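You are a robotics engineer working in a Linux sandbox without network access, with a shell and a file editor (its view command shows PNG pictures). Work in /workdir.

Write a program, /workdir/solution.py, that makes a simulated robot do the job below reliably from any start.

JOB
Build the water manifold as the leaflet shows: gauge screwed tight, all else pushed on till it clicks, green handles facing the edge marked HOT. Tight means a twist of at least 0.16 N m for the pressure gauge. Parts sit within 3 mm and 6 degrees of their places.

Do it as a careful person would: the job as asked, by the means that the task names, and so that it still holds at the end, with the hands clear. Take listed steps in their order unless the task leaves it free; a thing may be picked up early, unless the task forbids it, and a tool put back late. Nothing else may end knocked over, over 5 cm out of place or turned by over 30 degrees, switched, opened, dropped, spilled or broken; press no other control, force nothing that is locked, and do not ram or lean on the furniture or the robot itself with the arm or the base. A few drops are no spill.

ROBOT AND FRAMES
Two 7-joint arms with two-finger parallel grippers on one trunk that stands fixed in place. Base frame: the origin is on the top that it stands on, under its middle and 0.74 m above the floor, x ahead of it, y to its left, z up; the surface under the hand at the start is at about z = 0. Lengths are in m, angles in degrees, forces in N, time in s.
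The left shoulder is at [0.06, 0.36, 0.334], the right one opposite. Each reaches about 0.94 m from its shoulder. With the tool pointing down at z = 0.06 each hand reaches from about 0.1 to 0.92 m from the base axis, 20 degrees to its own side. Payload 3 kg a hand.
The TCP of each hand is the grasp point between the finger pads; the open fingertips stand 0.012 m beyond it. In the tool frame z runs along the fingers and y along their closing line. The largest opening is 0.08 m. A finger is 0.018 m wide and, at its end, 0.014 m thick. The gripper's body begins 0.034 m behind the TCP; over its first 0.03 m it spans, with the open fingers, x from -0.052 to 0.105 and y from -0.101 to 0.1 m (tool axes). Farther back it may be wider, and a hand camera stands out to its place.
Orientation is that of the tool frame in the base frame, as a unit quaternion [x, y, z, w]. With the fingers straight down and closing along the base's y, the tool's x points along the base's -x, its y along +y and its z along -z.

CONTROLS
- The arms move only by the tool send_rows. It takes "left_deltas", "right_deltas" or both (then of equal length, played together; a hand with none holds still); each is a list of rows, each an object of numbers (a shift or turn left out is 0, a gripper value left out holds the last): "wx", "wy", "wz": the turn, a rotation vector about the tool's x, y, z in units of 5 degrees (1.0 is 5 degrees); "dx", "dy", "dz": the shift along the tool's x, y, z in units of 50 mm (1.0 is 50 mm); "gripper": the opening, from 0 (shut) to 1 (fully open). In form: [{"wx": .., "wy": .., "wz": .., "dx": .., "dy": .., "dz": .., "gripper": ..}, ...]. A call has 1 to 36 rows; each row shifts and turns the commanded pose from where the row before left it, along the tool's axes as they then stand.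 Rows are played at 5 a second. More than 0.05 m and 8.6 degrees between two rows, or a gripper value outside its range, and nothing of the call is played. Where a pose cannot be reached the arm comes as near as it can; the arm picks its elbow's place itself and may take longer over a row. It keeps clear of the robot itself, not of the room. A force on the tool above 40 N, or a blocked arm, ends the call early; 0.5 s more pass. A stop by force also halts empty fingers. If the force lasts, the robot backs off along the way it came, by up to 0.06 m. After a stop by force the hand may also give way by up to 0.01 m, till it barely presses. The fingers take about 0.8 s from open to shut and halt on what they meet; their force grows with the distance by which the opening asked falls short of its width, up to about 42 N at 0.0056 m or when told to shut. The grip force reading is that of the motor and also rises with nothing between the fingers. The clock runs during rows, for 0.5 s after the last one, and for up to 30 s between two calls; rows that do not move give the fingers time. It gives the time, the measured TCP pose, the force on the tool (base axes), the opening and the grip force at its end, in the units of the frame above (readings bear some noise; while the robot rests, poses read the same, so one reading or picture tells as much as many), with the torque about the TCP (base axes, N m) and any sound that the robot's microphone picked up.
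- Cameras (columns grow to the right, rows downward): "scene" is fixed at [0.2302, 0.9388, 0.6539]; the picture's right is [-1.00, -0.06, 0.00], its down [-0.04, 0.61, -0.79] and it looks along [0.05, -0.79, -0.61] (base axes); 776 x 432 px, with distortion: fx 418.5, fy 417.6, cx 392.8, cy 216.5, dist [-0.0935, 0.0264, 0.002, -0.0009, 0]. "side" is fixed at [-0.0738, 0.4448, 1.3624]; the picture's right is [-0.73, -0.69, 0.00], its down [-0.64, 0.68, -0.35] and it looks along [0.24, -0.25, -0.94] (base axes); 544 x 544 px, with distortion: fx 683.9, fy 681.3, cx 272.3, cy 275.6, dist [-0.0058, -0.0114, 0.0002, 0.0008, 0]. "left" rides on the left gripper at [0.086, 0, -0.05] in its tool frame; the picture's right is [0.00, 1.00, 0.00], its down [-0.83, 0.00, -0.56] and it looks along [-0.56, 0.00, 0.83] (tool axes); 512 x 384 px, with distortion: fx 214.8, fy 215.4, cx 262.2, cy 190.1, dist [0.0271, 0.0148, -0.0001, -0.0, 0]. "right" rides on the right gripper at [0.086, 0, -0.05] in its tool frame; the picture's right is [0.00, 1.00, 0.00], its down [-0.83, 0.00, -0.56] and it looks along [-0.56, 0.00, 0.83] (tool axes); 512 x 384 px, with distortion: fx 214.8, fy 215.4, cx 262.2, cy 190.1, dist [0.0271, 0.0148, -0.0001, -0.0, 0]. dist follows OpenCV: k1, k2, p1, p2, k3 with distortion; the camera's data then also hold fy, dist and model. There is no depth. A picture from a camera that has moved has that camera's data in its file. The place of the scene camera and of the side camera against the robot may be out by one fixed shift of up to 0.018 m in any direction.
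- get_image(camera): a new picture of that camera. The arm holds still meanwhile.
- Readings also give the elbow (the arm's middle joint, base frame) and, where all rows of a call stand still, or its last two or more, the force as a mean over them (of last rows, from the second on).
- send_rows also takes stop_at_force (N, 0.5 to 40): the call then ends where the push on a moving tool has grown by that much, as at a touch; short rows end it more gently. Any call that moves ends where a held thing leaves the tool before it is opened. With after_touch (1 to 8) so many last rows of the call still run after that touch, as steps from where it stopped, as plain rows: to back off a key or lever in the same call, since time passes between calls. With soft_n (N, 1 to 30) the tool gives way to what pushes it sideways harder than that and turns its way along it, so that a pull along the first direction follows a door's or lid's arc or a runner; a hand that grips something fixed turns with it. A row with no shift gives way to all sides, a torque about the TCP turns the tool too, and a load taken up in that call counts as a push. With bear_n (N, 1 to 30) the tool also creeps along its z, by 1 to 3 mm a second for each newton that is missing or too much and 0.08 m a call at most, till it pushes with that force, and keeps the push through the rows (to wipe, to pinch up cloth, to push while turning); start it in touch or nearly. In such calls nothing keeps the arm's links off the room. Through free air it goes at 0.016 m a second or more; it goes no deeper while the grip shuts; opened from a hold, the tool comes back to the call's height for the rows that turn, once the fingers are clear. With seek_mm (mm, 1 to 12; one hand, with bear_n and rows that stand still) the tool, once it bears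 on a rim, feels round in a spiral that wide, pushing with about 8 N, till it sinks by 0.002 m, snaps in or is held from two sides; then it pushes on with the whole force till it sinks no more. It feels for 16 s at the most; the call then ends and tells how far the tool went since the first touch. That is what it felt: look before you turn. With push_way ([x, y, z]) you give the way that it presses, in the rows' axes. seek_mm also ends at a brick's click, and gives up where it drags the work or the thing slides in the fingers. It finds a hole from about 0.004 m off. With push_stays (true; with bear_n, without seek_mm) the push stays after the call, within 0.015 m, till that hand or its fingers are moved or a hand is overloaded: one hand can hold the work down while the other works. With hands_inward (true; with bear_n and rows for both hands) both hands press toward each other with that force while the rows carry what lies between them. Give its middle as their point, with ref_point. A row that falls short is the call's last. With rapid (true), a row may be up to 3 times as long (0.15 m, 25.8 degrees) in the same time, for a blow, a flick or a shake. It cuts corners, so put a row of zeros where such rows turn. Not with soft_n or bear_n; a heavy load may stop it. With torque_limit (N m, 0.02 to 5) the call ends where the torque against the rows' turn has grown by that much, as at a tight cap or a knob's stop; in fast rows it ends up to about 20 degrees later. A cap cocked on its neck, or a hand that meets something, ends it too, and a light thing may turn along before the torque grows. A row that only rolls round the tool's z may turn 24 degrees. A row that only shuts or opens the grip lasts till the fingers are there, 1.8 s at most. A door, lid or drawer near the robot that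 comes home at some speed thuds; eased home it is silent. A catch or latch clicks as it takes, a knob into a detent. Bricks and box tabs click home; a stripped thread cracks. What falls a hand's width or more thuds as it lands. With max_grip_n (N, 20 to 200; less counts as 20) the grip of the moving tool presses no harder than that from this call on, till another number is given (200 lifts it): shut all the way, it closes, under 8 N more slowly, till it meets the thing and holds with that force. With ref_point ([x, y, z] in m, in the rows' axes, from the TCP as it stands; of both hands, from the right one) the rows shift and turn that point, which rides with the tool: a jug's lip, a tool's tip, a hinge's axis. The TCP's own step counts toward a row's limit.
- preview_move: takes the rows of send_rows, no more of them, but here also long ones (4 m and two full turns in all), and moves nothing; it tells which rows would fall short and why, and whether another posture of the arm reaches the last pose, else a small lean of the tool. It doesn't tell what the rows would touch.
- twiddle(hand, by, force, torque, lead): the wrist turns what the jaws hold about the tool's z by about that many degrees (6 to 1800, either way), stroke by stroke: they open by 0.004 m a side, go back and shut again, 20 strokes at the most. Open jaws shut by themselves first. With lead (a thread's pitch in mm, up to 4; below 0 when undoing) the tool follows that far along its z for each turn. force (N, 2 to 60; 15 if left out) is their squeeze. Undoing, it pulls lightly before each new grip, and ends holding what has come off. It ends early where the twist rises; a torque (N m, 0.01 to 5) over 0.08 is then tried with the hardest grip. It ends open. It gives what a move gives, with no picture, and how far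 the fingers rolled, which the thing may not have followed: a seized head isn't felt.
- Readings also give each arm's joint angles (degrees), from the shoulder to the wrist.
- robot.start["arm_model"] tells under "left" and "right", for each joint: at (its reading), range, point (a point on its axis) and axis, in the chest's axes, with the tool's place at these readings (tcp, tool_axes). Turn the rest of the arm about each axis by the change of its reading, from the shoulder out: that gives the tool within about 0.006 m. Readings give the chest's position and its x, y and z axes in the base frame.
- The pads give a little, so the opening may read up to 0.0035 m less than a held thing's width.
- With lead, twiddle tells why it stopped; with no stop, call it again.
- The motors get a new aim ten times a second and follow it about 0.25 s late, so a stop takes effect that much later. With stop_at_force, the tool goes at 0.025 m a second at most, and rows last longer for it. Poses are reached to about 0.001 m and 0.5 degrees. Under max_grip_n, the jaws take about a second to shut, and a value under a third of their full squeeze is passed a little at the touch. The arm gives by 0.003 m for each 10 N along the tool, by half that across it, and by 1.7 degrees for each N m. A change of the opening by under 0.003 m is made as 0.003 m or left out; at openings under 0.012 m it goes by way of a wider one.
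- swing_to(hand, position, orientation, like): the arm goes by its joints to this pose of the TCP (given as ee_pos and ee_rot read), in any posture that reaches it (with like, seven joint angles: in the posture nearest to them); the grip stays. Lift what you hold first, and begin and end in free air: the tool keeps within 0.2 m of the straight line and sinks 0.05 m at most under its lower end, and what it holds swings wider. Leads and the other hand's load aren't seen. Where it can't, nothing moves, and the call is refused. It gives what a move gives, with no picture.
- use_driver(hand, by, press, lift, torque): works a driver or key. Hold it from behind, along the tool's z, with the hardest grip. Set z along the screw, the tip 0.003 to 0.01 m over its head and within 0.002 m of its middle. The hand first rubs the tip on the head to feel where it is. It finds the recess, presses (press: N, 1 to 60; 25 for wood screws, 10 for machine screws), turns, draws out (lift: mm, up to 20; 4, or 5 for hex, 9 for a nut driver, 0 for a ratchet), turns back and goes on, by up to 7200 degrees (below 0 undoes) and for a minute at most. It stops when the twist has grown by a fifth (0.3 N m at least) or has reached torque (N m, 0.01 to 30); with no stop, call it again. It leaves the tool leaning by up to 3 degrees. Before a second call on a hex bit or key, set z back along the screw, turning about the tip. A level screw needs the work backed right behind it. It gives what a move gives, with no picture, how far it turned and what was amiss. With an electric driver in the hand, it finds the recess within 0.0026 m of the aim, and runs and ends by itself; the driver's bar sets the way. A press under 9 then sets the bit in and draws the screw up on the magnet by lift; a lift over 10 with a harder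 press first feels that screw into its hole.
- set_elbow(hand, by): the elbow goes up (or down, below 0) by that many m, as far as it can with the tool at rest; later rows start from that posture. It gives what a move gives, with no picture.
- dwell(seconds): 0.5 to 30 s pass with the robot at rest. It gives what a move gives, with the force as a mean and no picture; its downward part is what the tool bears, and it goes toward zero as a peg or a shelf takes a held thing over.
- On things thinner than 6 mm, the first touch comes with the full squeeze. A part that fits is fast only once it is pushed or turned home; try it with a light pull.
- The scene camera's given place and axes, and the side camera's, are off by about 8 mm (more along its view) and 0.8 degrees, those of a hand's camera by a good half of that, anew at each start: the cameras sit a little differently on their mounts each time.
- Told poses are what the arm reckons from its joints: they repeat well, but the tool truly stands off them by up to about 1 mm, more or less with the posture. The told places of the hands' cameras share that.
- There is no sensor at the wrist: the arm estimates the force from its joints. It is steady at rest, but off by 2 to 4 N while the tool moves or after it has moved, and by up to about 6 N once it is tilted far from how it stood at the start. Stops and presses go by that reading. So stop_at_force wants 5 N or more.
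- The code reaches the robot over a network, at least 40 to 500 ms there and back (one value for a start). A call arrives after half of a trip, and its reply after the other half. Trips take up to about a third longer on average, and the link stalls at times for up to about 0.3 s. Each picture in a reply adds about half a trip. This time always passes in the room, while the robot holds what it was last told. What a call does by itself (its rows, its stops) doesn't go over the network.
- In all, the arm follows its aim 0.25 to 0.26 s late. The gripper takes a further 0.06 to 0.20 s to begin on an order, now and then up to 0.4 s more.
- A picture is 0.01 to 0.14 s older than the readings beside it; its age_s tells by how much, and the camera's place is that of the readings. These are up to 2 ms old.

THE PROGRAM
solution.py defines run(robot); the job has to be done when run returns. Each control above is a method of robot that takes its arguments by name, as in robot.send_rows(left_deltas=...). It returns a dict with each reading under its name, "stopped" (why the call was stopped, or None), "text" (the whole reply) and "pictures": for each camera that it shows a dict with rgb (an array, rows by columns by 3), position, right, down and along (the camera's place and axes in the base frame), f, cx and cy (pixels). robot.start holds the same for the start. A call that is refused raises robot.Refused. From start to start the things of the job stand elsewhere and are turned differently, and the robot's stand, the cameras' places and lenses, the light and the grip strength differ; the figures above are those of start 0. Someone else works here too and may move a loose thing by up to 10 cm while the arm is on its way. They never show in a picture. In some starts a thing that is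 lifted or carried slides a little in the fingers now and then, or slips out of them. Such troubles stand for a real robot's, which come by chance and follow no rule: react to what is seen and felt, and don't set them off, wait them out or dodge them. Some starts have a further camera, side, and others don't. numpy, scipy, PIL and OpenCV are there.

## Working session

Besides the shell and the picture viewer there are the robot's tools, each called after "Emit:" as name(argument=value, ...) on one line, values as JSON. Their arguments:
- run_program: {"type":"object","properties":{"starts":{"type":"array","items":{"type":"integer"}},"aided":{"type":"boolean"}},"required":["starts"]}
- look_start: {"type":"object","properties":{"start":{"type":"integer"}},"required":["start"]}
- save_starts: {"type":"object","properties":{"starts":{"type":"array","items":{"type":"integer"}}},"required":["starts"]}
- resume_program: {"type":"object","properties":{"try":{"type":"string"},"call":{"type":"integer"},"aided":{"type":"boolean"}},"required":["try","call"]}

Start 0 reads:
time_s: 0.0
left_ee_pos: [0.4167, 0.439, 0.3693]
left_ee_rot: [-0.002, 1.0, -0.002, 0.0]
left_force: [0.0, 0.0, 0.0]
left_wrist_torque: [0.0, 0.0, 0.0]
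left_width: 0.0799
left_grip_force: 0.1
left_joint angles: [-10.4, -34.3, -1.9, 146.0, -1.0, 68.3, -11.5]
left_elbow: [-0.0488, 0.3429, 0.6418]
right_ee_pos: [0.5554, -0.0702, 0.2742]
right_ee_rot: [0.0, 1.0, 0.0, 0.0]
right_force: [0.0, 0.0, 0.0]
right_wrist_torque: [0.0, 0.0, 0.0]
right_width: 0.0799
right_grip_force: 0.0
right_joint angles: [26.0, 7.9, 4.4, 117.4, -0.8, 54.7, 30.9]
right_elbow: [0.169, -0.2991, 0.6361]
chest position: [0.0001, 0.0001, 0.334]
chest axes: [[1.0, -0.0002, 0.0], [0.0002, 1.0, 0.0], [0.0, 0.0, 1.0]]
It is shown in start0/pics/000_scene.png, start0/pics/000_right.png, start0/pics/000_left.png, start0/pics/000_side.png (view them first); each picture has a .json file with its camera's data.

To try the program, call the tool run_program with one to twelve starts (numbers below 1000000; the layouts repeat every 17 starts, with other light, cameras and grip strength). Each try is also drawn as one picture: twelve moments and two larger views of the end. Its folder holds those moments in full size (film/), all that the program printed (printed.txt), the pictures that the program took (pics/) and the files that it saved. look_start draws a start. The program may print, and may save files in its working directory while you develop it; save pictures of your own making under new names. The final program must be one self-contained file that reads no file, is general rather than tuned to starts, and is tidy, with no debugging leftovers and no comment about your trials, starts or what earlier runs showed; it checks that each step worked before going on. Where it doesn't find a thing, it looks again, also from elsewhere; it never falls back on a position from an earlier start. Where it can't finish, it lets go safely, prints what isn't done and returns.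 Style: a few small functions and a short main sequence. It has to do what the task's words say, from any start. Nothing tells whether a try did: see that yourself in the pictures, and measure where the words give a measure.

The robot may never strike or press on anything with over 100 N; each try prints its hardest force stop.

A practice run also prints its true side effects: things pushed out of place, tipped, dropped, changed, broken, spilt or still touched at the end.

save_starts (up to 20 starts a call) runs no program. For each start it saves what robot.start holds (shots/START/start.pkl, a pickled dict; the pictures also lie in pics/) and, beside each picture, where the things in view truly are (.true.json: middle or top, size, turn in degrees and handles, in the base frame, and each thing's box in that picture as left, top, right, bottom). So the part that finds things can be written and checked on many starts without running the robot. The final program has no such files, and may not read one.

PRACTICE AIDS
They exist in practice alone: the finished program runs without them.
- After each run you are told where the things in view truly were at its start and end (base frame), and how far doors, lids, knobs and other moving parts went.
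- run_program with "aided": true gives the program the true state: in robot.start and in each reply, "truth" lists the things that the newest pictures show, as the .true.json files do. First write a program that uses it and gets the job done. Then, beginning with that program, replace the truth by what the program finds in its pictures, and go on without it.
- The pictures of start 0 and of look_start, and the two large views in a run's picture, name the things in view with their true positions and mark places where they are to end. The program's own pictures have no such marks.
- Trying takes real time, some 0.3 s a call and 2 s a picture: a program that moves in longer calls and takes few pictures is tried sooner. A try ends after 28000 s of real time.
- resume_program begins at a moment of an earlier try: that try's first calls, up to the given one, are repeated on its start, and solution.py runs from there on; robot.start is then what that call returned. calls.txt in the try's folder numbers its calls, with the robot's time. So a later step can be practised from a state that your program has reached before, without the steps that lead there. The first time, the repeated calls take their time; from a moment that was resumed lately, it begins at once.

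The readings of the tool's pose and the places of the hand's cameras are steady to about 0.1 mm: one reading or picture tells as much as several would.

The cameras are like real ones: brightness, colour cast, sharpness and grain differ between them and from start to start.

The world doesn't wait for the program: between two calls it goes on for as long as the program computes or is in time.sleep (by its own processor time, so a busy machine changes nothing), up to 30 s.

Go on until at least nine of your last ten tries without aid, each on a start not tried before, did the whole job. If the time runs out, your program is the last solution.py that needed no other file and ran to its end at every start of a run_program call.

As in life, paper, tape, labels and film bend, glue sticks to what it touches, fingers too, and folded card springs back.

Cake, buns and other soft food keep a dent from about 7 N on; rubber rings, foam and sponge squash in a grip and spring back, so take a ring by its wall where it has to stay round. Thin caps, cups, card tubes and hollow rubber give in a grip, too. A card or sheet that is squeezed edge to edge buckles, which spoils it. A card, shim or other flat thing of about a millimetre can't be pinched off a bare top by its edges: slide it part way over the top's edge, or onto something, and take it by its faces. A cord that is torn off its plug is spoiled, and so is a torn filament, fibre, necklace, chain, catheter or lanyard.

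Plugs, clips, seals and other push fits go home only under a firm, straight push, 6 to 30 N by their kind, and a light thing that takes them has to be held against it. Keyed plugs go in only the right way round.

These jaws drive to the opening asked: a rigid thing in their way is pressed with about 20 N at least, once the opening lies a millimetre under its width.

```bash
cd /workdir; ls -laR . | head -50; cat start0/pics/*.json; nproc; free -g; python3 -V
```

```text
.:
total 16
drwxr-xr-x  4 agent agent 4096 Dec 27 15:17 .
drwxr-xr-x 22 root  root  4096 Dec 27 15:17 ..
drwxr-xr-x  2 agent agent 4096 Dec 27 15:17 pics
drwxr-xr-x  3 agent agent 4096 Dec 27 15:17 start0

./pics:
total 8
drwxr-xr-x 2 agent agent 4096 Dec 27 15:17 .
drwxr-xr-x 4 agent agent 4096 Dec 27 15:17 ..

./start0:
total 12
drwxr-xr-x 3 agent agent 4096 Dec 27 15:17 .
drwxr-xr-x 4 agent agent 4096 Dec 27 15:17 ..
drwxr-xr-x 2 agent agent 4096 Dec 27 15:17 pics

./start0/pics:
total 1504
drwxr-xr-x 2 agent agent   4096 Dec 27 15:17 .
drwxr-xr-x 3 agent agent   4096 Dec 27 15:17 ..
-rw-r--r-- 1 agent agent    272 Jan  1  1970 000_left.json
-rw-r--r-- 1 agent agent 291460 Jan  1  1970 000_left.png
-rw-r--r-- 1 agent agent    274 Jan  1  1970 000_right.json
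-rw-r--r-- 1 agent agent 214823 Jan  1  1970 000_right.png
-rw-r--r-- 1 agent agent    276 Jan  1  1970 000_scene.json
-rw-r--r-- 1 agent agent 508776 Jan  1  1970 000_scene.png
-rw-r--r-- 1 agent agent    276 Jan  1  1970 000_side.json
-rw-r--r-- 1 agent agent 487976 Jan  1  1970 000_side.png
{"position": [0.331, 0.4395, 0.4197], "right": [-0.0024, 1.0, -0.0026], "down": [0.8269, 0.0035, 0.5623], "along": [0.5623, -0.0008, -0.8269], "f": 214.8, "cx": 262.2, "cy": 190.1, "fy": 215.4, "dist": [0.0271, 0.0148, -0.0001, -0.0, 0], "model": "radial", "age_s": 0.099}{"position": [0.4698, -0.0699, 0.3252], "right": [0.0011, 1.0, -0.0002], "down": [0.8272, -0.0008, 0.5619], "along": [0.5619, -0.0008, -0.8272], "f": 214.8, "cx": 262.2, "cy": 190.1, "fy": 215.4, "dist": [0.0271, 0.0148, -0.0001, -0.0, 0], "model": "radial", "age_s": 0.122}{"position": [0.2302, 0.9388, 0.6539], "right": [-0.998, -0.0636, 0.0], "down": [-0.0387, 0.6075, -0.7933], "along": [0.0505, -0.7917, -0.6088], "f": 418.5, "cx": 392.8, "cy": 216.5, "fy": 417.6, "dist": [-0.0935, 0.0264, 0.002, -0.0009, 0], "model": "radial", "age_s": 0.114}{"position": [-0.0738, 0.4448, 1.3624], "right": [-0.7259, -0.6878, 0.0], "down": [-0.6443, 0.68, -0.3499], "along": [0.2407, -0.254, -0.9368], "f": 683.9, "cx": 272.3, "cy": 275.6, "fy": 681.3, "dist": [-0.0058, -0.0114, 0.0002, 0.0008, 0], "model": "radial", "age_s": 0.103}2
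               total        used        free      shared  buff/cache   available
Mem:               3           0           3           0           0           3
Swap:              0           0           0
Python 3.13.15
```

View /workdir/start0/pics/000_scene.png

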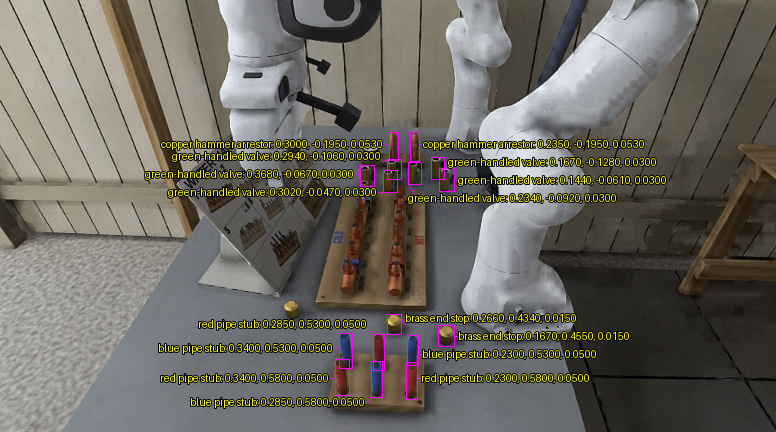

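View /workdir/start0/pics/000_right.png

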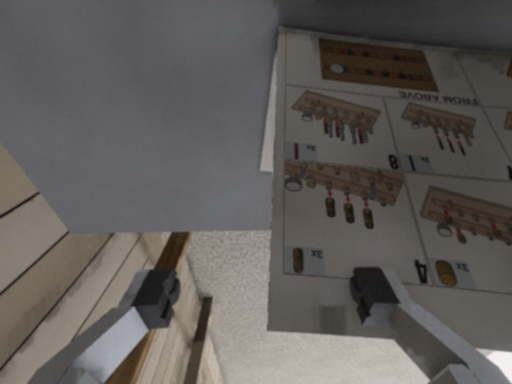

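View /workdir/start0/pics/000_left.png

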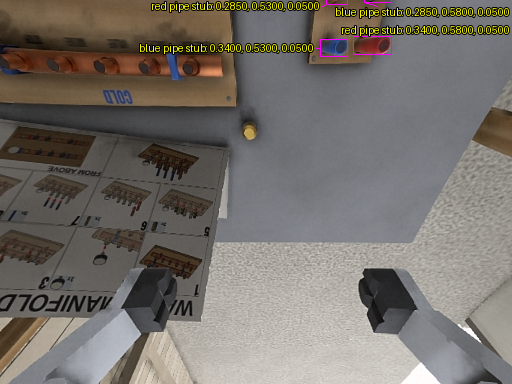

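View /workdir/start0/pics/000_side.png

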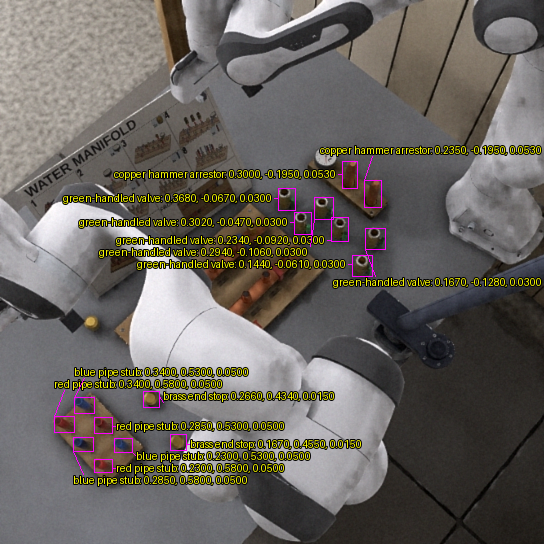

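Emit:
save_starts(starts=[0,1,2,3,4,5,6,7,8,9,10,11,12,13,14,15,16])

```text
shots/0: start.pkl, pics/000_scene.true.json, pics/000_right.true.json, pics/000_left.true.json, pics/000_side.true.json
shots/1: start.pkl, pics/000_scene.true.json, pics/000_right.true.json, pics/000_left.true.json, pics/000_side.true.json
shots/2: start.pkl, pics/000_scene.true.json, pics/000_right.true.json, pics/000_left.true.json, pics/000_side.true.json
shots/3: start.pkl, pics/000_scene.true.json, pics/000_right.true.json, pics/000_left.true.json, pics/000_side.true.json
shots/4: start.pkl, pics/000_scene.true.json, pics/000_right.true.json, pics/000_left.true.json, pics/000_side.true.json
shots/5: start.pkl, pics/000_scene.true.json, pics/000_right.true.json, pics/000_left.true.json, pics/000_side.true.json
shots/6: start.pkl, pics/000_scene.true.json, pics/000_right.true.json, pics/000_left.true.json, pics/000_side.true.json
shots/7: start.pkl, pics/000_scene.true.json, pics/000_right.true.json, pics/000_left.true.json, pics/000_side.true.json
shots/8: start.pkl, pics/000_scene.true.json, pics/000_right.true.json, pics/000_left.true.json, pics/000_side.true.json
shots/9: start.pkl, pics/000_scene.true.json, pics/000_right.true.json, pics/000_left.true.json, pics/000_side.true.json
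shots/10: start.pkl, pics/000_scene.true.json, pics/000_right.true.json, pics/000_left.true.json, pics/000_side.true.json
shots/11: start.pkl, pics/000_scene.true.json, pics/000_right.true.json, pics/000_left.true.json, pics/000_side.true.json
shots/12: start.pkl, pics/000_scene.true.json, pics/000_right.true.json, pics/000_left.true.json, pics/000_side.true.json
shots/13: start.pkl, pics/000_scene.true.json, pics/000_right.true.json, pics/000_left.true.json, pics/000_side.true.json
shots/14: start.pkl, pics/000_scene.true.json, pics/000_right.true.json, pics/000_left.true.json, pics/000_side.true.json
shots/15: start.pkl, pics/000_scene.true.json, pics/000_right.true.json, pics/000_left.true.json, pics/000_side.true.json
shots/16: start.pkl, pics/000_scene.true.json, pics/000_right.true.json, pics/000_left.true.json, pics/000_side.true.json
```

```bash
cd /workdir; ls -R shots | head -60; cat shots/0/pics/*scene*.true.json
```

```text
shots:
0
1
10
11
12
13
14
15
16
2
3
4
5
6
7
8
9

shots/0:
pics
start.pkl

shots/0/pics:
000_left.json
000_left.png
000_left.true.json
000_right.json
000_right.png
000_right.true.json
000_scene.json
000_scene.png
000_scene.true.json
000_side.json
000_side.png
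000_side.true.json

shots/1:
pics
start.pkl

shots/1/pics:
000_left.json
000_left.png
000_left.true.json
000_right.json
000_right.png
000_right.true.json
000_scene.json
000_scene.png
000_scene.true.json
000_side.json
000_side.png
000_side.true.json

shots/10:
pics
start.pkl

shots/10/pics:
{"time_s": 0.0, "things": [{"name": "copper hammer arrestor", "centre": [0.235, -0.195, 0.053], "size": [0.027, 0.027, 0.106], "yaw": -98.0, "tilt": 0, "foot_top_z": [0.0, 0.106], "box": [410, 132, 419, 161]}, {"name": "green-handled valve", "centre": [0.144, -0.061, 0.03], "size": [0.027, 0.038, 0.06], "yaw": -78.0, "tilt": 0, "foot_top_z": [0.0, 0.06], "box": [439, 168, 454, 191]}, {"name": "red pipe stub", "centre": [0.23, 0.58, 0.05], "size": [0.016, 0.016, 0.1], "yaw": -90.0, "tilt": 0, "foot_top_z": [0.0, 0.1], "box": [406, 362, 417, 399]}, {"name": "brass end stop", "centre": [0.167, 0.455, 0.015], "size": [0.027, 0.027, 0.03], "yaw": -112.0, "tilt": 0, "foot_top_z": [0.0, 0.03], "box": [438, 325, 454, 346]}, {"name": "green-handled valve", "centre": [0.167, -0.128, 0.03], "size": [0.027, 0.038, 0.06], "yaw": -65.0, "tilt": 0, "foot_top_z": [0.0, 0.06], "box": [431, 157, 444, 179]}, {"name": "red pipe stub", "centre": [0.285, 0.53, 0.05], "size": [0.016, 0.016, 0.1], "yaw": -90.0, "tilt": 0, "foot_top_z": [0.0, 0.1], "box": [373, 334, 384, 370]}, {"name": "green-handled valve", "centre": [0.234, -0.092, 0.03], "size": [0.027, 0.038, 0.06], "yaw": -103.0, "tilt": 0, "foot_top_z": [0.0, 0.06], "box": [408, 162, 421, 184]}, {"name": "red pipe stub", "centre": [0.34, 0.58, 0.05], "size": [0.016, 0.016, 0.1], "yaw": -90.0, "tilt": 0, "foot_top_z": [0.0, 0.1], "box": [335, 359, 349, 395]}, {"name": "brass end stop", "centre": [0.266, 0.434, 0.015], "size": [0.027, 0.027, 0.03], "yaw":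 -106.0, "tilt": 0, "foot_top_z": [0.0, 0.03], "box": [387, 314, 401, 334]}, {"name": "copper hammer arrestor", "centre": [0.3, -0.195, 0.053], "size": [0.027, 0.027, 0.106], "yaw": -98.0, "tilt": 0, "foot_top_z": [0.0, 0.106], "box": [389, 132, 398, 160]}, {"name": "green-handled valve", "centre": [0.294, -0.106, 0.03], "size": [0.027, 0.038, 0.06], "yaw": -69.0, "tilt": 0, "foot_top_z": [0.0, 0.06], "box": [387, 159, 401, 179]}, {"name": "blue pipe stub", "centre": [0.23, 0.53, 0.05], "size": [0.016, 0.016, 0.1], "yaw": -90.0, "tilt": 0, "foot_top_z": [0.0, 0.1], "box": [407, 335, 418, 365]}, {"name": "green-handled valve", "centre": [0.302, -0.047, 0.03], "size": [0.027, 0.038, 0.06], "yaw": -84.0, "tilt": 0, "foot_top_z": [0.0, 0.06], "box": [383, 170, 397, 192]}, {"name": "blue pipe stub", "centre": [0.285, 0.58, 0.05], "size": [0.016, 0.016, 0.1], "yaw": -90.0, "tilt": 0, "foot_top_z": [0.0, 0.1], "box": [371, 361, 382, 397]}, {"name": "green-handled valve", "centre": [0.368, -0.067, 0.03], "size": [0.027, 0.038, 0.06], "yaw": -73.0, "tilt": 0, "foot_top_z": [0.0, 0.06], "box": [360, 165, 374, 186]}, {"name": "blue pipe stub", "centre": [0.34, 0.53, 0.05], "size": [0.016, 0.016, 0.1], "yaw": -90.0, "tilt": 0, "foot_top_z": [0.0, 0.1], "box": [339, 333, 352, 368]}]}
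```

```bash
cd /workdir; cat > dump.py <<'E'
import json,glob,pickle,sys
for s in range(17):
    seen={}
    for f in sorted(glob.glob(f'shots/{s}/pics/*.true.json')):
        d=json.load(open(f))
        for t in d['things']:
            seen[(t['name'],tuple(t['centre']) if 'centre' in t else str(t))]=t
    st=pickle.load(open(f'shots/{s}/start.pkl','rb'))
    print('==',s,list(st['pictures'].keys()), st['left_ee_pos'], st['right_ee_pos'], st.get('chest position'))
    if s<4:
        for k in sorted(seen): 
            t=seen[k]; print('  ',{a:b for a,b in t.items() if a!='box'})
    else:
        from collections import Counter
        print(Counter(k[0] for k in seen))
st=pickle.load(open(f'shots/0/start.pkl','rb'))
for k,v in st.items():
    if k!='pictures': print(k,v)
E
python3 dump.py
```

```text
== 0 ['scene', 'right', 'left', 'side'] [0.4167, 0.439, 0.3693] [0.5554, -0.0702, 0.2742] [0.0001, 0.0001, 0.334]
   {'name': 'blue pipe stub', 'centre': [0.23, 0.53, 0.05], 'size': [0.016, 0.016, 0.1], 'yaw': -90.0, 'tilt': 0, 'foot_top_z': [0.0, 0.1]}
   {'name': 'blue pipe stub', 'centre': [0.285, 0.58, 0.05], 'size': [0.016, 0.016, 0.1], 'yaw': -90.0, 'tilt': 0, 'foot_top_z': [0.0, 0.1]}
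   {'name': 'blue pipe stub', 'centre': [0.34, 0.53, 0.05], 'size': [0.016, 0.016, 0.1], 'yaw': -90.0, 'tilt': 0, 'foot_top_z': [0.0, 0.1]}
   {'name': 'brass end stop', 'centre': [0.167, 0.455, 0.015], 'size': [0.027, 0.027, 0.03], 'yaw': -112.0, 'tilt': 0, 'foot_top_z': [0.0, 0.03]}
   {'name': 'brass end stop', 'centre': [0.266, 0.434, 0.015], 'size': [0.027, 0.027, 0.03], 'yaw': -106.0, 'tilt': 0, 'foot_top_z': [0.0, 0.03]}
   {'name': 'copper hammer arrestor', 'centre': [0.235, -0.195, 0.053], 'size': [0.027, 0.027, 0.106], 'yaw': -98.0, 'tilt': 0, 'foot_top_z': [0.0, 0.106]}
   {'name': 'copper hammer arrestor', 'centre': [0.3, -0.195, 0.053], 'size': [0.027, 0.027, 0.106], 'yaw': -98.0, 'tilt': 0, 'foot_top_z': [0.0, 0.106]}
   {'name': 'green-handled valve', 'centre': [0.144, -0.061, 0.03], 'size': [0.027, 0.038, 0.06], 'yaw': -78.0, 'tilt': 0, 'foot_top_z': [0.0, 0.06]}
   {'name': 'green-handled valve', 'centre': [0.167, -0.128, 0.03], 'size': [0.027, 0.038, 0.06], 'yaw': -65.0, 'tilt': 0, 'foot_top_z': [0.0, 0.06]}
   {'name': 'green-handled valve', 'centre': [0.234, -0.092, 0.03], 'size': [0.027, 0.038, 0.06], 'yaw': -103.0, 'tilt': 0, 'foot_top_z': [0.0, 0.06]}
   {'name': 'green-handled valve', 'centre': [0.294, -0.106, 0.03], 'size': [0.027, 0.038, 0.06], 'yaw': -69.0, 'tilt': 0, 'foot_top_z': [0.0, 0.06]}
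   {'name': 'green-handled valve', 'centre': [0.302, -0.047, 0.03], 'size': [0.027, 0.038, 0.06], 'yaw': -84.0, 'tilt': 0, 'foot_top_z': [0.0, 0.06]}
   {'name': 'green-handled valve', 'centre': [0.368, -0.067, 0.03], 'size': [0.027, 0.038, 0.06], 'yaw': -73.0, 'tilt': 0, 'foot_top_z': [0.0, 0.06]}
   {'name': 'red pipe stub', 'centre': [0.23, 0.58, 0.05], 'size': [0.016, 0.016, 0.1], 'yaw': -90.0, 'tilt': 0, 'foot_top_z': [0.0, 0.1]}
   {'name': 'red pipe stub', 'centre': [0.285, 0.53, 0.05], 'size': [0.016, 0.016, 0.1], 'yaw': -90.0, 'tilt': 0, 'foot_top_z': [0.0, 0.1]}
   {'name': 'red pipe stub', 'centre': [0.34, 0.58, 0.05], 'size': [0.016, 0.016, 0.1], 'yaw': -90.0, 'tilt': 0, 'foot_top_z': [0.0, 0.1]}
== 1 ['scene', 'right', 'left', 'side'] [0.4648, 0.4889, 0.3745] [0.6567, -0.0038, 0.3021] [-0.0, 0.0001, 0.3339]
   {'name': 'blue pipe stub', 'centre': [0.23, 0.53, 0.05], 'size': [0.016, 0.016, 0.1], 'yaw': -90.0, 'tilt': 0, 'foot_top_z': [0.0, 0.1]}
   {'name': 'blue pipe stub', 'centre': [0.285, 0.58, 0.05], 'size': [0.016, 0.016, 0.1], 'yaw': -90.0, 'tilt': 0, 'foot_top_z': [0.0, 0.1]}
   {'name': 'blue pipe stub', 'centre': [0.34, 0.53, 0.05], 'size': [0.016, 0.016, 0.1], 'yaw': -90.0, 'tilt': 0, 'foot_top_z': [0.0, 0.1]}
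   {'name': 'brass end stop', 'centre': [0.244, 0.461, 0.015], 'size': [0.027, 0.027, 0.03], 'yaw': -90.0, 'tilt': 0, 'foot_top_z': [0.0, 0.03]}
   {'name': 'brass end stop', 'centre': [0.303, 0.458, 0.015], 'size': [0.027, 0.027, 0.03], 'yaw': -65.0, 'tilt': 0, 'foot_top_z': [0.0, 0.03]}
   {'name': 'copper hammer arrestor', 'centre': [0.235, -0.195, 0.053], 'size': [0.027, 0.027, 0.106], 'yaw': -98.0, 'tilt': 0, 'foot_top_z': [0.0, 0.106]}
   {'name': 'copper hammer arrestor', 'centre': [0.3, -0.195, 0.053], 'size': [0.027, 0.027, 0.106], 'yaw': -98.0, 'tilt': 0, 'foot_top_z': [0.0, 0.106]}
   {'name': 'green-handled valve', 'centre': [0.105, -0.109, 0.03], 'size': [0.027, 0.038, 0.06], 'yaw': -62.0, 'tilt': 0, 'foot_top_z': [0.0, 0.06]}
   {'name': 'green-handled valve', 'centre': [0.132, -0.027, 0.03], 'size': [0.027, 0.038, 0.06], 'yaw': -58.0, 'tilt': 0, 'foot_top_z': [0.0, 0.06]}
   {'name': 'green-handled valve', 'centre': [0.231, -0.053, 0.03], 'size': [0.027, 0.038, 0.06], 'yaw': -95.0, 'tilt': 0, 'foot_top_z': [0.0, 0.06]}
   {'name': 'green-handled valve', 'centre': [0.297, -0.062, 0.03], 'size': [0.027, 0.038, 0.06], 'yaw': -70.0, 'tilt': 0, 'foot_top_z': [0.0, 0.06]}
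   {'name': 'green-handled valve', 'centre': [0.408, -0.115, 0.03], 'size': [0.027, 0.038, 0.06], 'yaw': -72.0, 'tilt': 0, 'foot_top_z': [0.0, 0.06]}
   {'name': 'green-handled valve', 'centre': [0.477, -0.054, 0.03], 'size': [0.027, 0.038, 0.06], 'yaw': -62.0, 'tilt': 0, 'foot_top_z': [0.0, 0.06]}
   {'name': 'red pipe stub', 'centre': [0.23, 0.58, 0.05], 'size': [0.016, 0.016, 0.1], 'yaw': -90.0, 'tilt': 0, 'foot_top_z': [0.0, 0.1]}
   {'name': 'red pipe stub', 'centre': [0.285, 0.53, 0.05], 'size': [0.016, 0.016, 0.1], 'yaw': -90.0, 'tilt': 0, 'foot_top_z': [0.0, 0.1]}
   {'name': 'red pipe stub', 'centre': [0.34, 0.58, 0.05], 'size': [0.016, 0.016, 0.1], 'yaw': -90.0, 'tilt': 0, 'foot_top_z': [0.0, 0.1]}
== 2 ['scene', 'right', 'left', 'side'] [0.5199, 0.4434, 0.2767] [0.5792, 0.0093, 0.2947] [0.0001, -0.0, 0.334]
   {'name': 'blue pipe stub', 'centre': [0.23, 0.53, 0.05], 'size': [0.016, 0.016, 0.1], 'yaw': -90.0, 'tilt': 0, 'foot_top_z': [0.0, 0.1]}
   {'name': 'blue pipe stub', 'centre': [0.285, 0.58, 0.05], 'size': [0.016, 0.016, 0.1], 'yaw': -90.0, 'tilt': 0, 'foot_top_z': [0.0, 0.1]}
   {'name': 'blue pipe stub', 'centre': [0.34, 0.53, 0.05], 'size': [0.016, 0.016, 0.1], 'yaw': -90.0, 'tilt': 0, 'foot_top_z': [0.0, 0.1]}
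   {'name': 'brass end stop', 'centre': [0.23, 0.439, 0.015], 'size': [0.027, 0.027, 0.03], 'yaw': -130.0, 'tilt': 0, 'foot_top_z': [0.0, 0.03]}
   {'name': 'brass end stop', 'centre': [0.31, 0.465, 0.015], 'size': [0.027, 0.027, 0.03], 'yaw': -97.0, 'tilt': 0, 'foot_top_z': [0.0, 0.03]}
   {'name': 'copper hammer arrestor', 'centre': [0.235, -0.195, 0.053], 'size': [0.027, 0.027, 0.106], 'yaw': -98.0, 'tilt': 0, 'foot_top_z': [0.0, 0.106]}
   {'name': 'copper hammer arrestor', 'centre': [0.3, -0.195, 0.053], 'size': [0.027, 0.027, 0.106], 'yaw': -98.0, 'tilt': 0, 'foot_top_z': [0.0, 0.106]}
   {'name': 'green-handled valve', 'centre': [0.088, 0.075, 0.03], 'size': [0.027, 0.038, 0.06], 'yaw': -95.0, 'tilt': 0, 'foot_top_z': [0.0, 0.06]}
   {'name': 'green-handled valve', 'centre': [0.161, -0.044, 0.03], 'size': [0.027, 0.038, 0.06], 'yaw': -71.0, 'tilt': 0, 'foot_top_z': [0.0, 0.06]}
   {'name': 'green-handled valve', 'centre': [0.292, -0.049, 0.03], 'size': [0.027, 0.038, 0.06], 'yaw': -71.0, 'tilt': 0, 'foot_top_z': [0.0, 0.06]}
   {'name': 'green-handled valve', 'centre': [0.298, -0.12, 0.03], 'size': [0.027, 0.038, 0.06], 'yaw': -89.0, 'tilt': 0, 'foot_top_z': [0.0, 0.06]}
   {'name': 'green-handled valve', 'centre': [0.383, -0.114, 0.03], 'size': [0.027, 0.038, 0.06], 'yaw': -99.0, 'tilt': 0, 'foot_top_z': [0.0, 0.06]}
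   {'name': 'green-handled valve', 'centre': [0.385, -0.059, 0.03], 'size': [0.027, 0.038, 0.06], 'yaw': -91.0, 'tilt': 0, 'foot_top_z': [0.0, 0.06]}
   {'name': 'red pipe stub', 'centre': [0.23, 0.58, 0.05], 'size': [0.016, 0.016, 0.1], 'yaw': -90.0, 'tilt': 0, 'foot_top_z': [0.0, 0.1]}
   {'name': 'red pipe stub', 'centre': [0.285, 0.53, 0.05], 'size': [0.016, 0.016, 0.1], 'yaw': -90.0, 'tilt': 0, 'foot_top_z': [0.0, 0.1]}
   {'name': 'red pipe stub', 'centre': [0.34, 0.58, 0.05], 'size': [0.016, 0.016, 0.1], 'yaw': -90.0, 'tilt': 0, 'foot_top_z': [0.0, 0.1]}
== 3 ['scene', 'right', 'left', 'side'] [0.4745, 0.4615, 0.3006] [0.4852, 0.0164, 0.293] [-0.0001, 0.0001, 0.3341]
   {'name': 'blue pipe stub', 'centre': [0.23, 0.53, 0.05], 'size': [0.016, 0.016, 0.1], 'yaw': -90.0, 'tilt': 0, 'foot_top_z': [0.0, 0.1]}
   {'name': 'blue pipe stub', 'centre': [0.285, 0.58, 0.05], 'size': [0.016, 0.016, 0.1], 'yaw': -90.0, 'tilt': 0, 'foot_top_z': [0.0, 0.1]}
   {'name': 'blue pipe stub', 'centre': [0.34, 0.53, 0.05], 'size': [0.016, 0.016, 0.1], 'yaw': -90.0, 'tilt': 0, 'foot_top_z': [0.0, 0.1]}
   {'name': 'brass end stop', 'centre': [0.209, 0.446, 0.015], 'size': [0.027, 0.027, 0.03], 'yaw': -64.0, 'tilt': 0, 'foot_top_z': [0.0, 0.03]}
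   {'name': 'brass end stop', 'centre': [0.299, 0.441, 0.015], 'size': [0.027, 0.027, 0.03], 'yaw': -99.0, 'tilt': 0, 'foot_top_z': [0.0, 0.03]}
   {'name': 'copper hammer arrestor', 'centre': [0.235, -0.195, 0.053], 'size': [0.027, 0.027, 0.106], 'yaw': -98.0, 'tilt': 0, 'foot_top_z': [0.0, 0.106]}
   {'name': 'copper hammer arrestor', 'centre': [0.3, -0.195, 0.053], 'size': [0.027, 0.027, 0.106], 'yaw': -98.0, 'tilt': 0, 'foot_top_z': [0.0, 0.106]}
   {'name': 'green-handled valve', 'centre': [0.12, -0.017, 0.03], 'size': [0.027, 0.038, 0.06], 'yaw': -90.0, 'tilt': 0, 'foot_top_z': [0.0, 0.06]}
   {'name': 'green-handled valve', 'centre': [0.208, -0.047, 0.03], 'size': [0.027, 0.038, 0.06], 'yaw': -125.0, 'tilt': 0, 'foot_top_z': [0.0, 0.06]}
   {'name': 'green-handled valve', 'centre': [0.222, -0.116, 0.03], 'size': [0.027, 0.038, 0.06], 'yaw': -102.0, 'tilt': 0, 'foot_top_z': [0.0, 0.06]}
   {'name': 'green-handled valve', 'centre': [0.28, -0.053, 0.03], 'size': [0.027, 0.038, 0.06], 'yaw': -90.0, 'tilt': 0, 'foot_top_z': [0.0, 0.06]}
   {'name': 'green-handled valve', 'centre': [0.483, -0.095, 0.03], 'size': [0.027, 0.038, 0.06], 'yaw': -128.0, 'tilt': 0, 'foot_top_z': [0.0, 0.06]}
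   {'name': 'green-handled valve', 'centre': [0.485, -0.02, 0.03], 'size': [0.027, 0.038, 0.06], 'yaw': -54.0, 'tilt': 0, 'foot_top_z': [0.0, 0.06]}
   {'name': 'red pipe stub', 'centre': [0.23, 0.58, 0.05], 'size': [0.016, 0.016, 0.1], 'yaw': -90.0, 'tilt': 0, 'foot_top_z': [0.0, 0.1]}
   {'name': 'red pipe stub', 'centre': [0.285, 0.53, 0.05], 'size': [0.016, 0.016, 0.1], 'yaw': -90.0, 'tilt': 0, 'foot_top_z': [0.0, 0.1]}
   {'name': 'red pipe stub', 'centre': [0.34, 0.58, 0.05], 'size': [0.016, 0.016, 0.1], 'yaw': -90.0, 'tilt': 0, 'foot_top_z': [0.0, 0.1]}
== 4 ['scene', 'right', 'left', 'side'] [0.4657, 0.4262, 0.3474] [0.6189, 0.003, 0.3061] [0.0001, 0.0001, 0.334]
Counter({'green-handled valve': 6, 'red pipe stub': 3, 'blue pipe stub': 3, 'copper hammer arrestor': 2, 'brass end stop': 2})
== 5 ['scene', 'right', 'left', 'side'] [0.4834, 0.4804, 0.316] [0.6502, -0.0786, 0.2866] [0.0001, -0.0001, 0.3339]
Counter({'green-handled valve': 6, 'red pipe stub': 3, 'blue pipe stub': 3, 'copper hammer arrestor': 2, 'brass end stop': 2})
== 6 ['scene', 'right', 'left', 'side'] [0.4726, 0.4777, 0.2856] [0.579, -0.0476, 0.3264] [-0.0, 0.0, 0.3338]
Counter({'green-handled valve': 6, 'red pipe stub': 3, 'blue pipe stub': 3, 'copper hammer arrestor': 2, 'brass end stop': 2})
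== 7 ['scene', 'right', 'left', 'side'] [0.3619, 0.4277, 0.2772] [0.5649, -0.0432, 0.3421] [-0.0, 0.0001, 0.3339]
Counter({'green-handled valve': 6, 'red pipe stub': 3, 'blue pipe stub': 3, 'copper hammer arrestor': 2, 'brass end stop': 2})
== 8 ['scene', 'right', 'left', 'side'] [0.4608, 0.4889, 0.3501] [0.6257, -0.0328, 0.3349] [-0.0, 0.0001, 0.3341]
Counter({'green-handled valve': 6, 'red pipe stub': 3, 'blue pipe stub': 3, 'copper hammer arrestor': 2, 'brass end stop': 2})
== 9 ['scene', 'right', 'left', 'side'] [0.4582, 0.4913, 0.3458] [0.5882, -0.0423, 0.3452] [0.0001, -0.0, 0.334]
Counter({'green-handled valve': 6, 'red pipe stub': 3, 'blue pipe stub': 3, 'copper hammer arrestor': 2, 'brass end stop': 2})
== 10 ['scene', 'right', 'left', 'side'] [0.4692, 0.4179, 0.3292] [0.6489, -0.0083, 0.2929] [-0.0, 0.0001, 0.3339]
Counter({'green-handled valve': 6, 'red pipe stub': 3, 'blue pipe stub': 3, 'copper hammer arrestor': 2, 'brass end stop': 2})
== 11 ['scene', 'right', 'left', 'side'] [0.4995, 0.449, 0.3188] [0.5139, -0.0235, 0.3472] [-0.0001, -0.0001, 0.334]
Counter({'green-handled valve': 6, 'red pipe stub': 3, 'blue pipe stub': 3, 'copper hammer arrestor': 2, 'brass end stop': 2})
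== 12 ['scene', 'right', 'left', 'side'] [0.4801, 0.4695, 0.352] [0.4841, 0.0285, 0.3595] [-0.0, -0.0001, 0.3341]
Counter({'green-handled valve': 6, 'red pipe stub': 3, 'blue pipe stub': 3, 'copper hammer arrestor': 2, 'brass end stop': 2})
== 13 ['scene', 'right', 'left', 'side'] [0.4186, 0.5251, 0.357] [0.4843, 0.0235, 0.3052] [-0.0001, -0.0001, 0.334]
Counter({'green-handled valve': 6, 'red pipe stub': 3, 'blue pipe stub': 3, 'copper hammer arrestor': 2, 'brass end stop': 2})
== 14 ['scene', 'right', 'left', 'side'] [0.5127, 0.4346, 0.2818] [0.5574, -0.0214, 0.3274] [-0.0001, -0.0001, 0.3341]
Counter({'green-handled valve': 6, 'red pipe stub': 3, 'blue pipe stub': 3, 'copper hammer arrestor': 2, 'brass end stop': 2})
== 15 ['scene', 'right', 'left', 'side'] [0.4766, 0.491, 0.38] [0.6944, -0.36, 0.2408] [0.0002, 0.0, 0.3342]
Counter({'green-handled valve': 6, 'red pipe stub': 3, 'blue pipe stub': 3, 'copper hammer arrestor': 2, 'brass end stop': 2})
== 16 ['scene', 'right', 'left', 'side'] [0.445, 0.3533, 0.3419] [0.6944, -0.3602, 0.2407] [-0.0001, 0.0001, 0.334]
Counter({'green-handled valve': 6, 'red pipe stub': 3, 'blue pipe stub': 3, 'copper hammer arrestor': 2, 'brass end stop': 2})
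stopped None
text time_s: 0.0
left_ee_pos: [0.4167, 0.439, 0.3693]
left_ee_rot: [-0.002, 1.0, -0.002, 0.0]
left_force: [0.0, 0.0, 0.0]
left_wrist_torque: [0.0, 0.0, 0.0]
left_width: 0.0799
left_grip_force: 0.1
left_joint angles: [-10.4, -34.3, -1.9, 146.0, -1.0, 68.3, -11.5]
left_elbow: [-0.0488, 0.3429, 0.6418]
right_ee_pos: [0.5554, -0.0702, 0.2742]
right_ee_rot: [0.0, 1.0, 0.0, 0.0]
right_force: [0.0, 0.0, 0.0]
right_wrist_torque: [0.0, 0.0, 0.0]
right_width: 0.0799
right_grip_force: 0.0
right_joint angles: [26.0, 7.9, 4.4, 117.4, -0.8, 54.7, 30.9]
right_elbow: [0.169, -0.2991, 0.6361]
chest position: [0.0001, 0.0001, 0.334]
chest axes: [[1.0, -0.0002, 0.0], [0.0002, 1.0, 0.0], [0.0, 0.0, 1.0]]
time_s 0.0
left_ee_pos [0.4167, 0.439, 0.3693]
left_ee_rot [-0.002, 1.0, -0.002, 0.0]
left_force [0.0, 0.0, 0.0]
left_wrist_torque [0.0, 0.0, 0.0]
left_width 0.0799
left_grip_force 0.1
left_joint angles [-10.4, -34.3, -1.9, 146.0, -1.0, 68.3, -11.5]
left_elbow [-0.0488, 0.3429, 0.6418]
right_ee_pos [0.5554, -0.0702, 0.2742]
right_ee_rot [0.0, 1.0, 0.0, 0.0]
right_force [0.0, 0.0, 0.0]
right_wrist_torque [0.0, 0.0, 0.0]
right_width 0.0799
right_grip_force 0.0
right_joint angles [26.0, 7.9, 4.4, 117.4, -0.8, 54.7, 30.9]
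right_elbow [0.169, -0.2991, 0.6361]
chest position [0.0001, 0.0001, 0.334]
chest axes [[1.0, -0.0002, 0.0], [0.0002, 1.0, 0.0], [0.0, 0.0, 1.0]]
arm_model {'left': {'at': [-10.44, -34.31, -1.9, 145.98, -0.96, 68.32, -11.45], 'range': [[-164.0, 164.0], [-99.0, 99.0], [-164.0, 164.0], [6.0, 174.0], [-164.0, 164.0], [-33.0, 179.0], [-209.0, 119.0]], 'point': [[0.06, 0.36, 0.0], [0.06, 0.36, 0.0], [-0.1152, 0.3277, 0.261], [-0.0487, 0.3428, 0.3075], [0.3304, 0.4221, 0.2423], [0.3304, 0.4221, 0.2423], [0.4166, 0.4396, 0.1354]], 'axis': [[0.0, 0.0, -1.0], [-0.1811, 0.9835, 0.0], [0.5544, 0.1021, -0.826], [-0.208, 0.9779, -0.0187], [-0.9104, -0.1866, 0.3693], [-0.202, 0.9794, -0.0031], [-0.0007, 0.003, 1.0]], 'slides': [False, False, False, False, False, False, False], 'tcp': [0.4167, 0.4393, 0.0354], 'tool_axes': [[-1.0, -0.0034, -0.0007], [-0.0034, 1.0, -0.003], [0.0007, -0.003, -1.0]]}, 'right': {'at': [26.04, 7.9, 4.44, 117.42, -0.78, 54.71, 30.91], 'range': [[-164.0, 164.0], [-99.0, 99.0], [-164.0, 164.0], [6.0, 174.0], [-164.0, 164.0], [-33.0, 179.0], [-209.0, 119.0]], 'point': [[0.06, -0.36, 0.0], [0.06, -0.36, 0.0], [0.099, -0.3409, 0.313], [0.1694, -0.2994, 0.3017], [0.4799, -0.1151, 0.1472], [0.4799, -0.1151, 0.1472], [0.5554, -0.07, 0.0401]], 'axis': [[0.0, 0.0, 1.0], [-0.4389, 0.8985, 0.0], [0.1236, 0.0604, 0.9905], [-0.5066, 0.8621, 0.0107], [0.7005, 0.4187, -0.5778], [-0.5133, 0.8582, -0.0005], [0.0001, -0.0005, -1.0]], 'slides': [False, False, False, False, False, False, False], 'tcp': [0.5555, -0.07, -0.0599], 'tool_axes': [[-1.0, 0.0003, -0.0001], [0.0003, 1.0, -0.0005], [0.0001, -0.0005, -1.0]]}}
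```

```bash
cd /workdir; cat > mont.py <<'E'
import sys,cv2,numpy as np
out=sys.argv[1]; cols=int(sys.argv[2]); sc=float(sys.argv[3]); fs=sys.argv[4:]
ims=[cv2.imread(f) for f in fs]
ims=[cv2.resize(i,None,fx=sc,fy=sc,interpolation=cv2.INTER_AREA if sc<1 else cv2.INTER_CUBIC) for i in ims]
h=max(i.shape[0] for i in ims); w=max(i.shape[1] for i in ims)
rows=(len(ims)+cols-1)//cols
M=np.zeros((rows*h,cols*w,3),np.uint8)
for k,(i,f) in enumerate(zip(ims,fs)):
    r,c=divmod(k,cols); M[r*h:r*h+i.shape[0],c*w:c*w+i.shape[1]]=i
    cv2.putText(M,f[-28:],(c*w+3,r*h+12),0,0.4,(0,255,255),1)
cv2.imwrite(out,M)
E
mkdir -p v; python3 mont.py v/a.png 3 0.8 shots/{0,1,2,3,4,5,6,7,8}/pics/000_scene.png;  python3 mont.py v/b.png 3 0.8 shots/{9,10,11,12,13,14,15,16}/pics/000_scene.png
```

```text
(no output)
```

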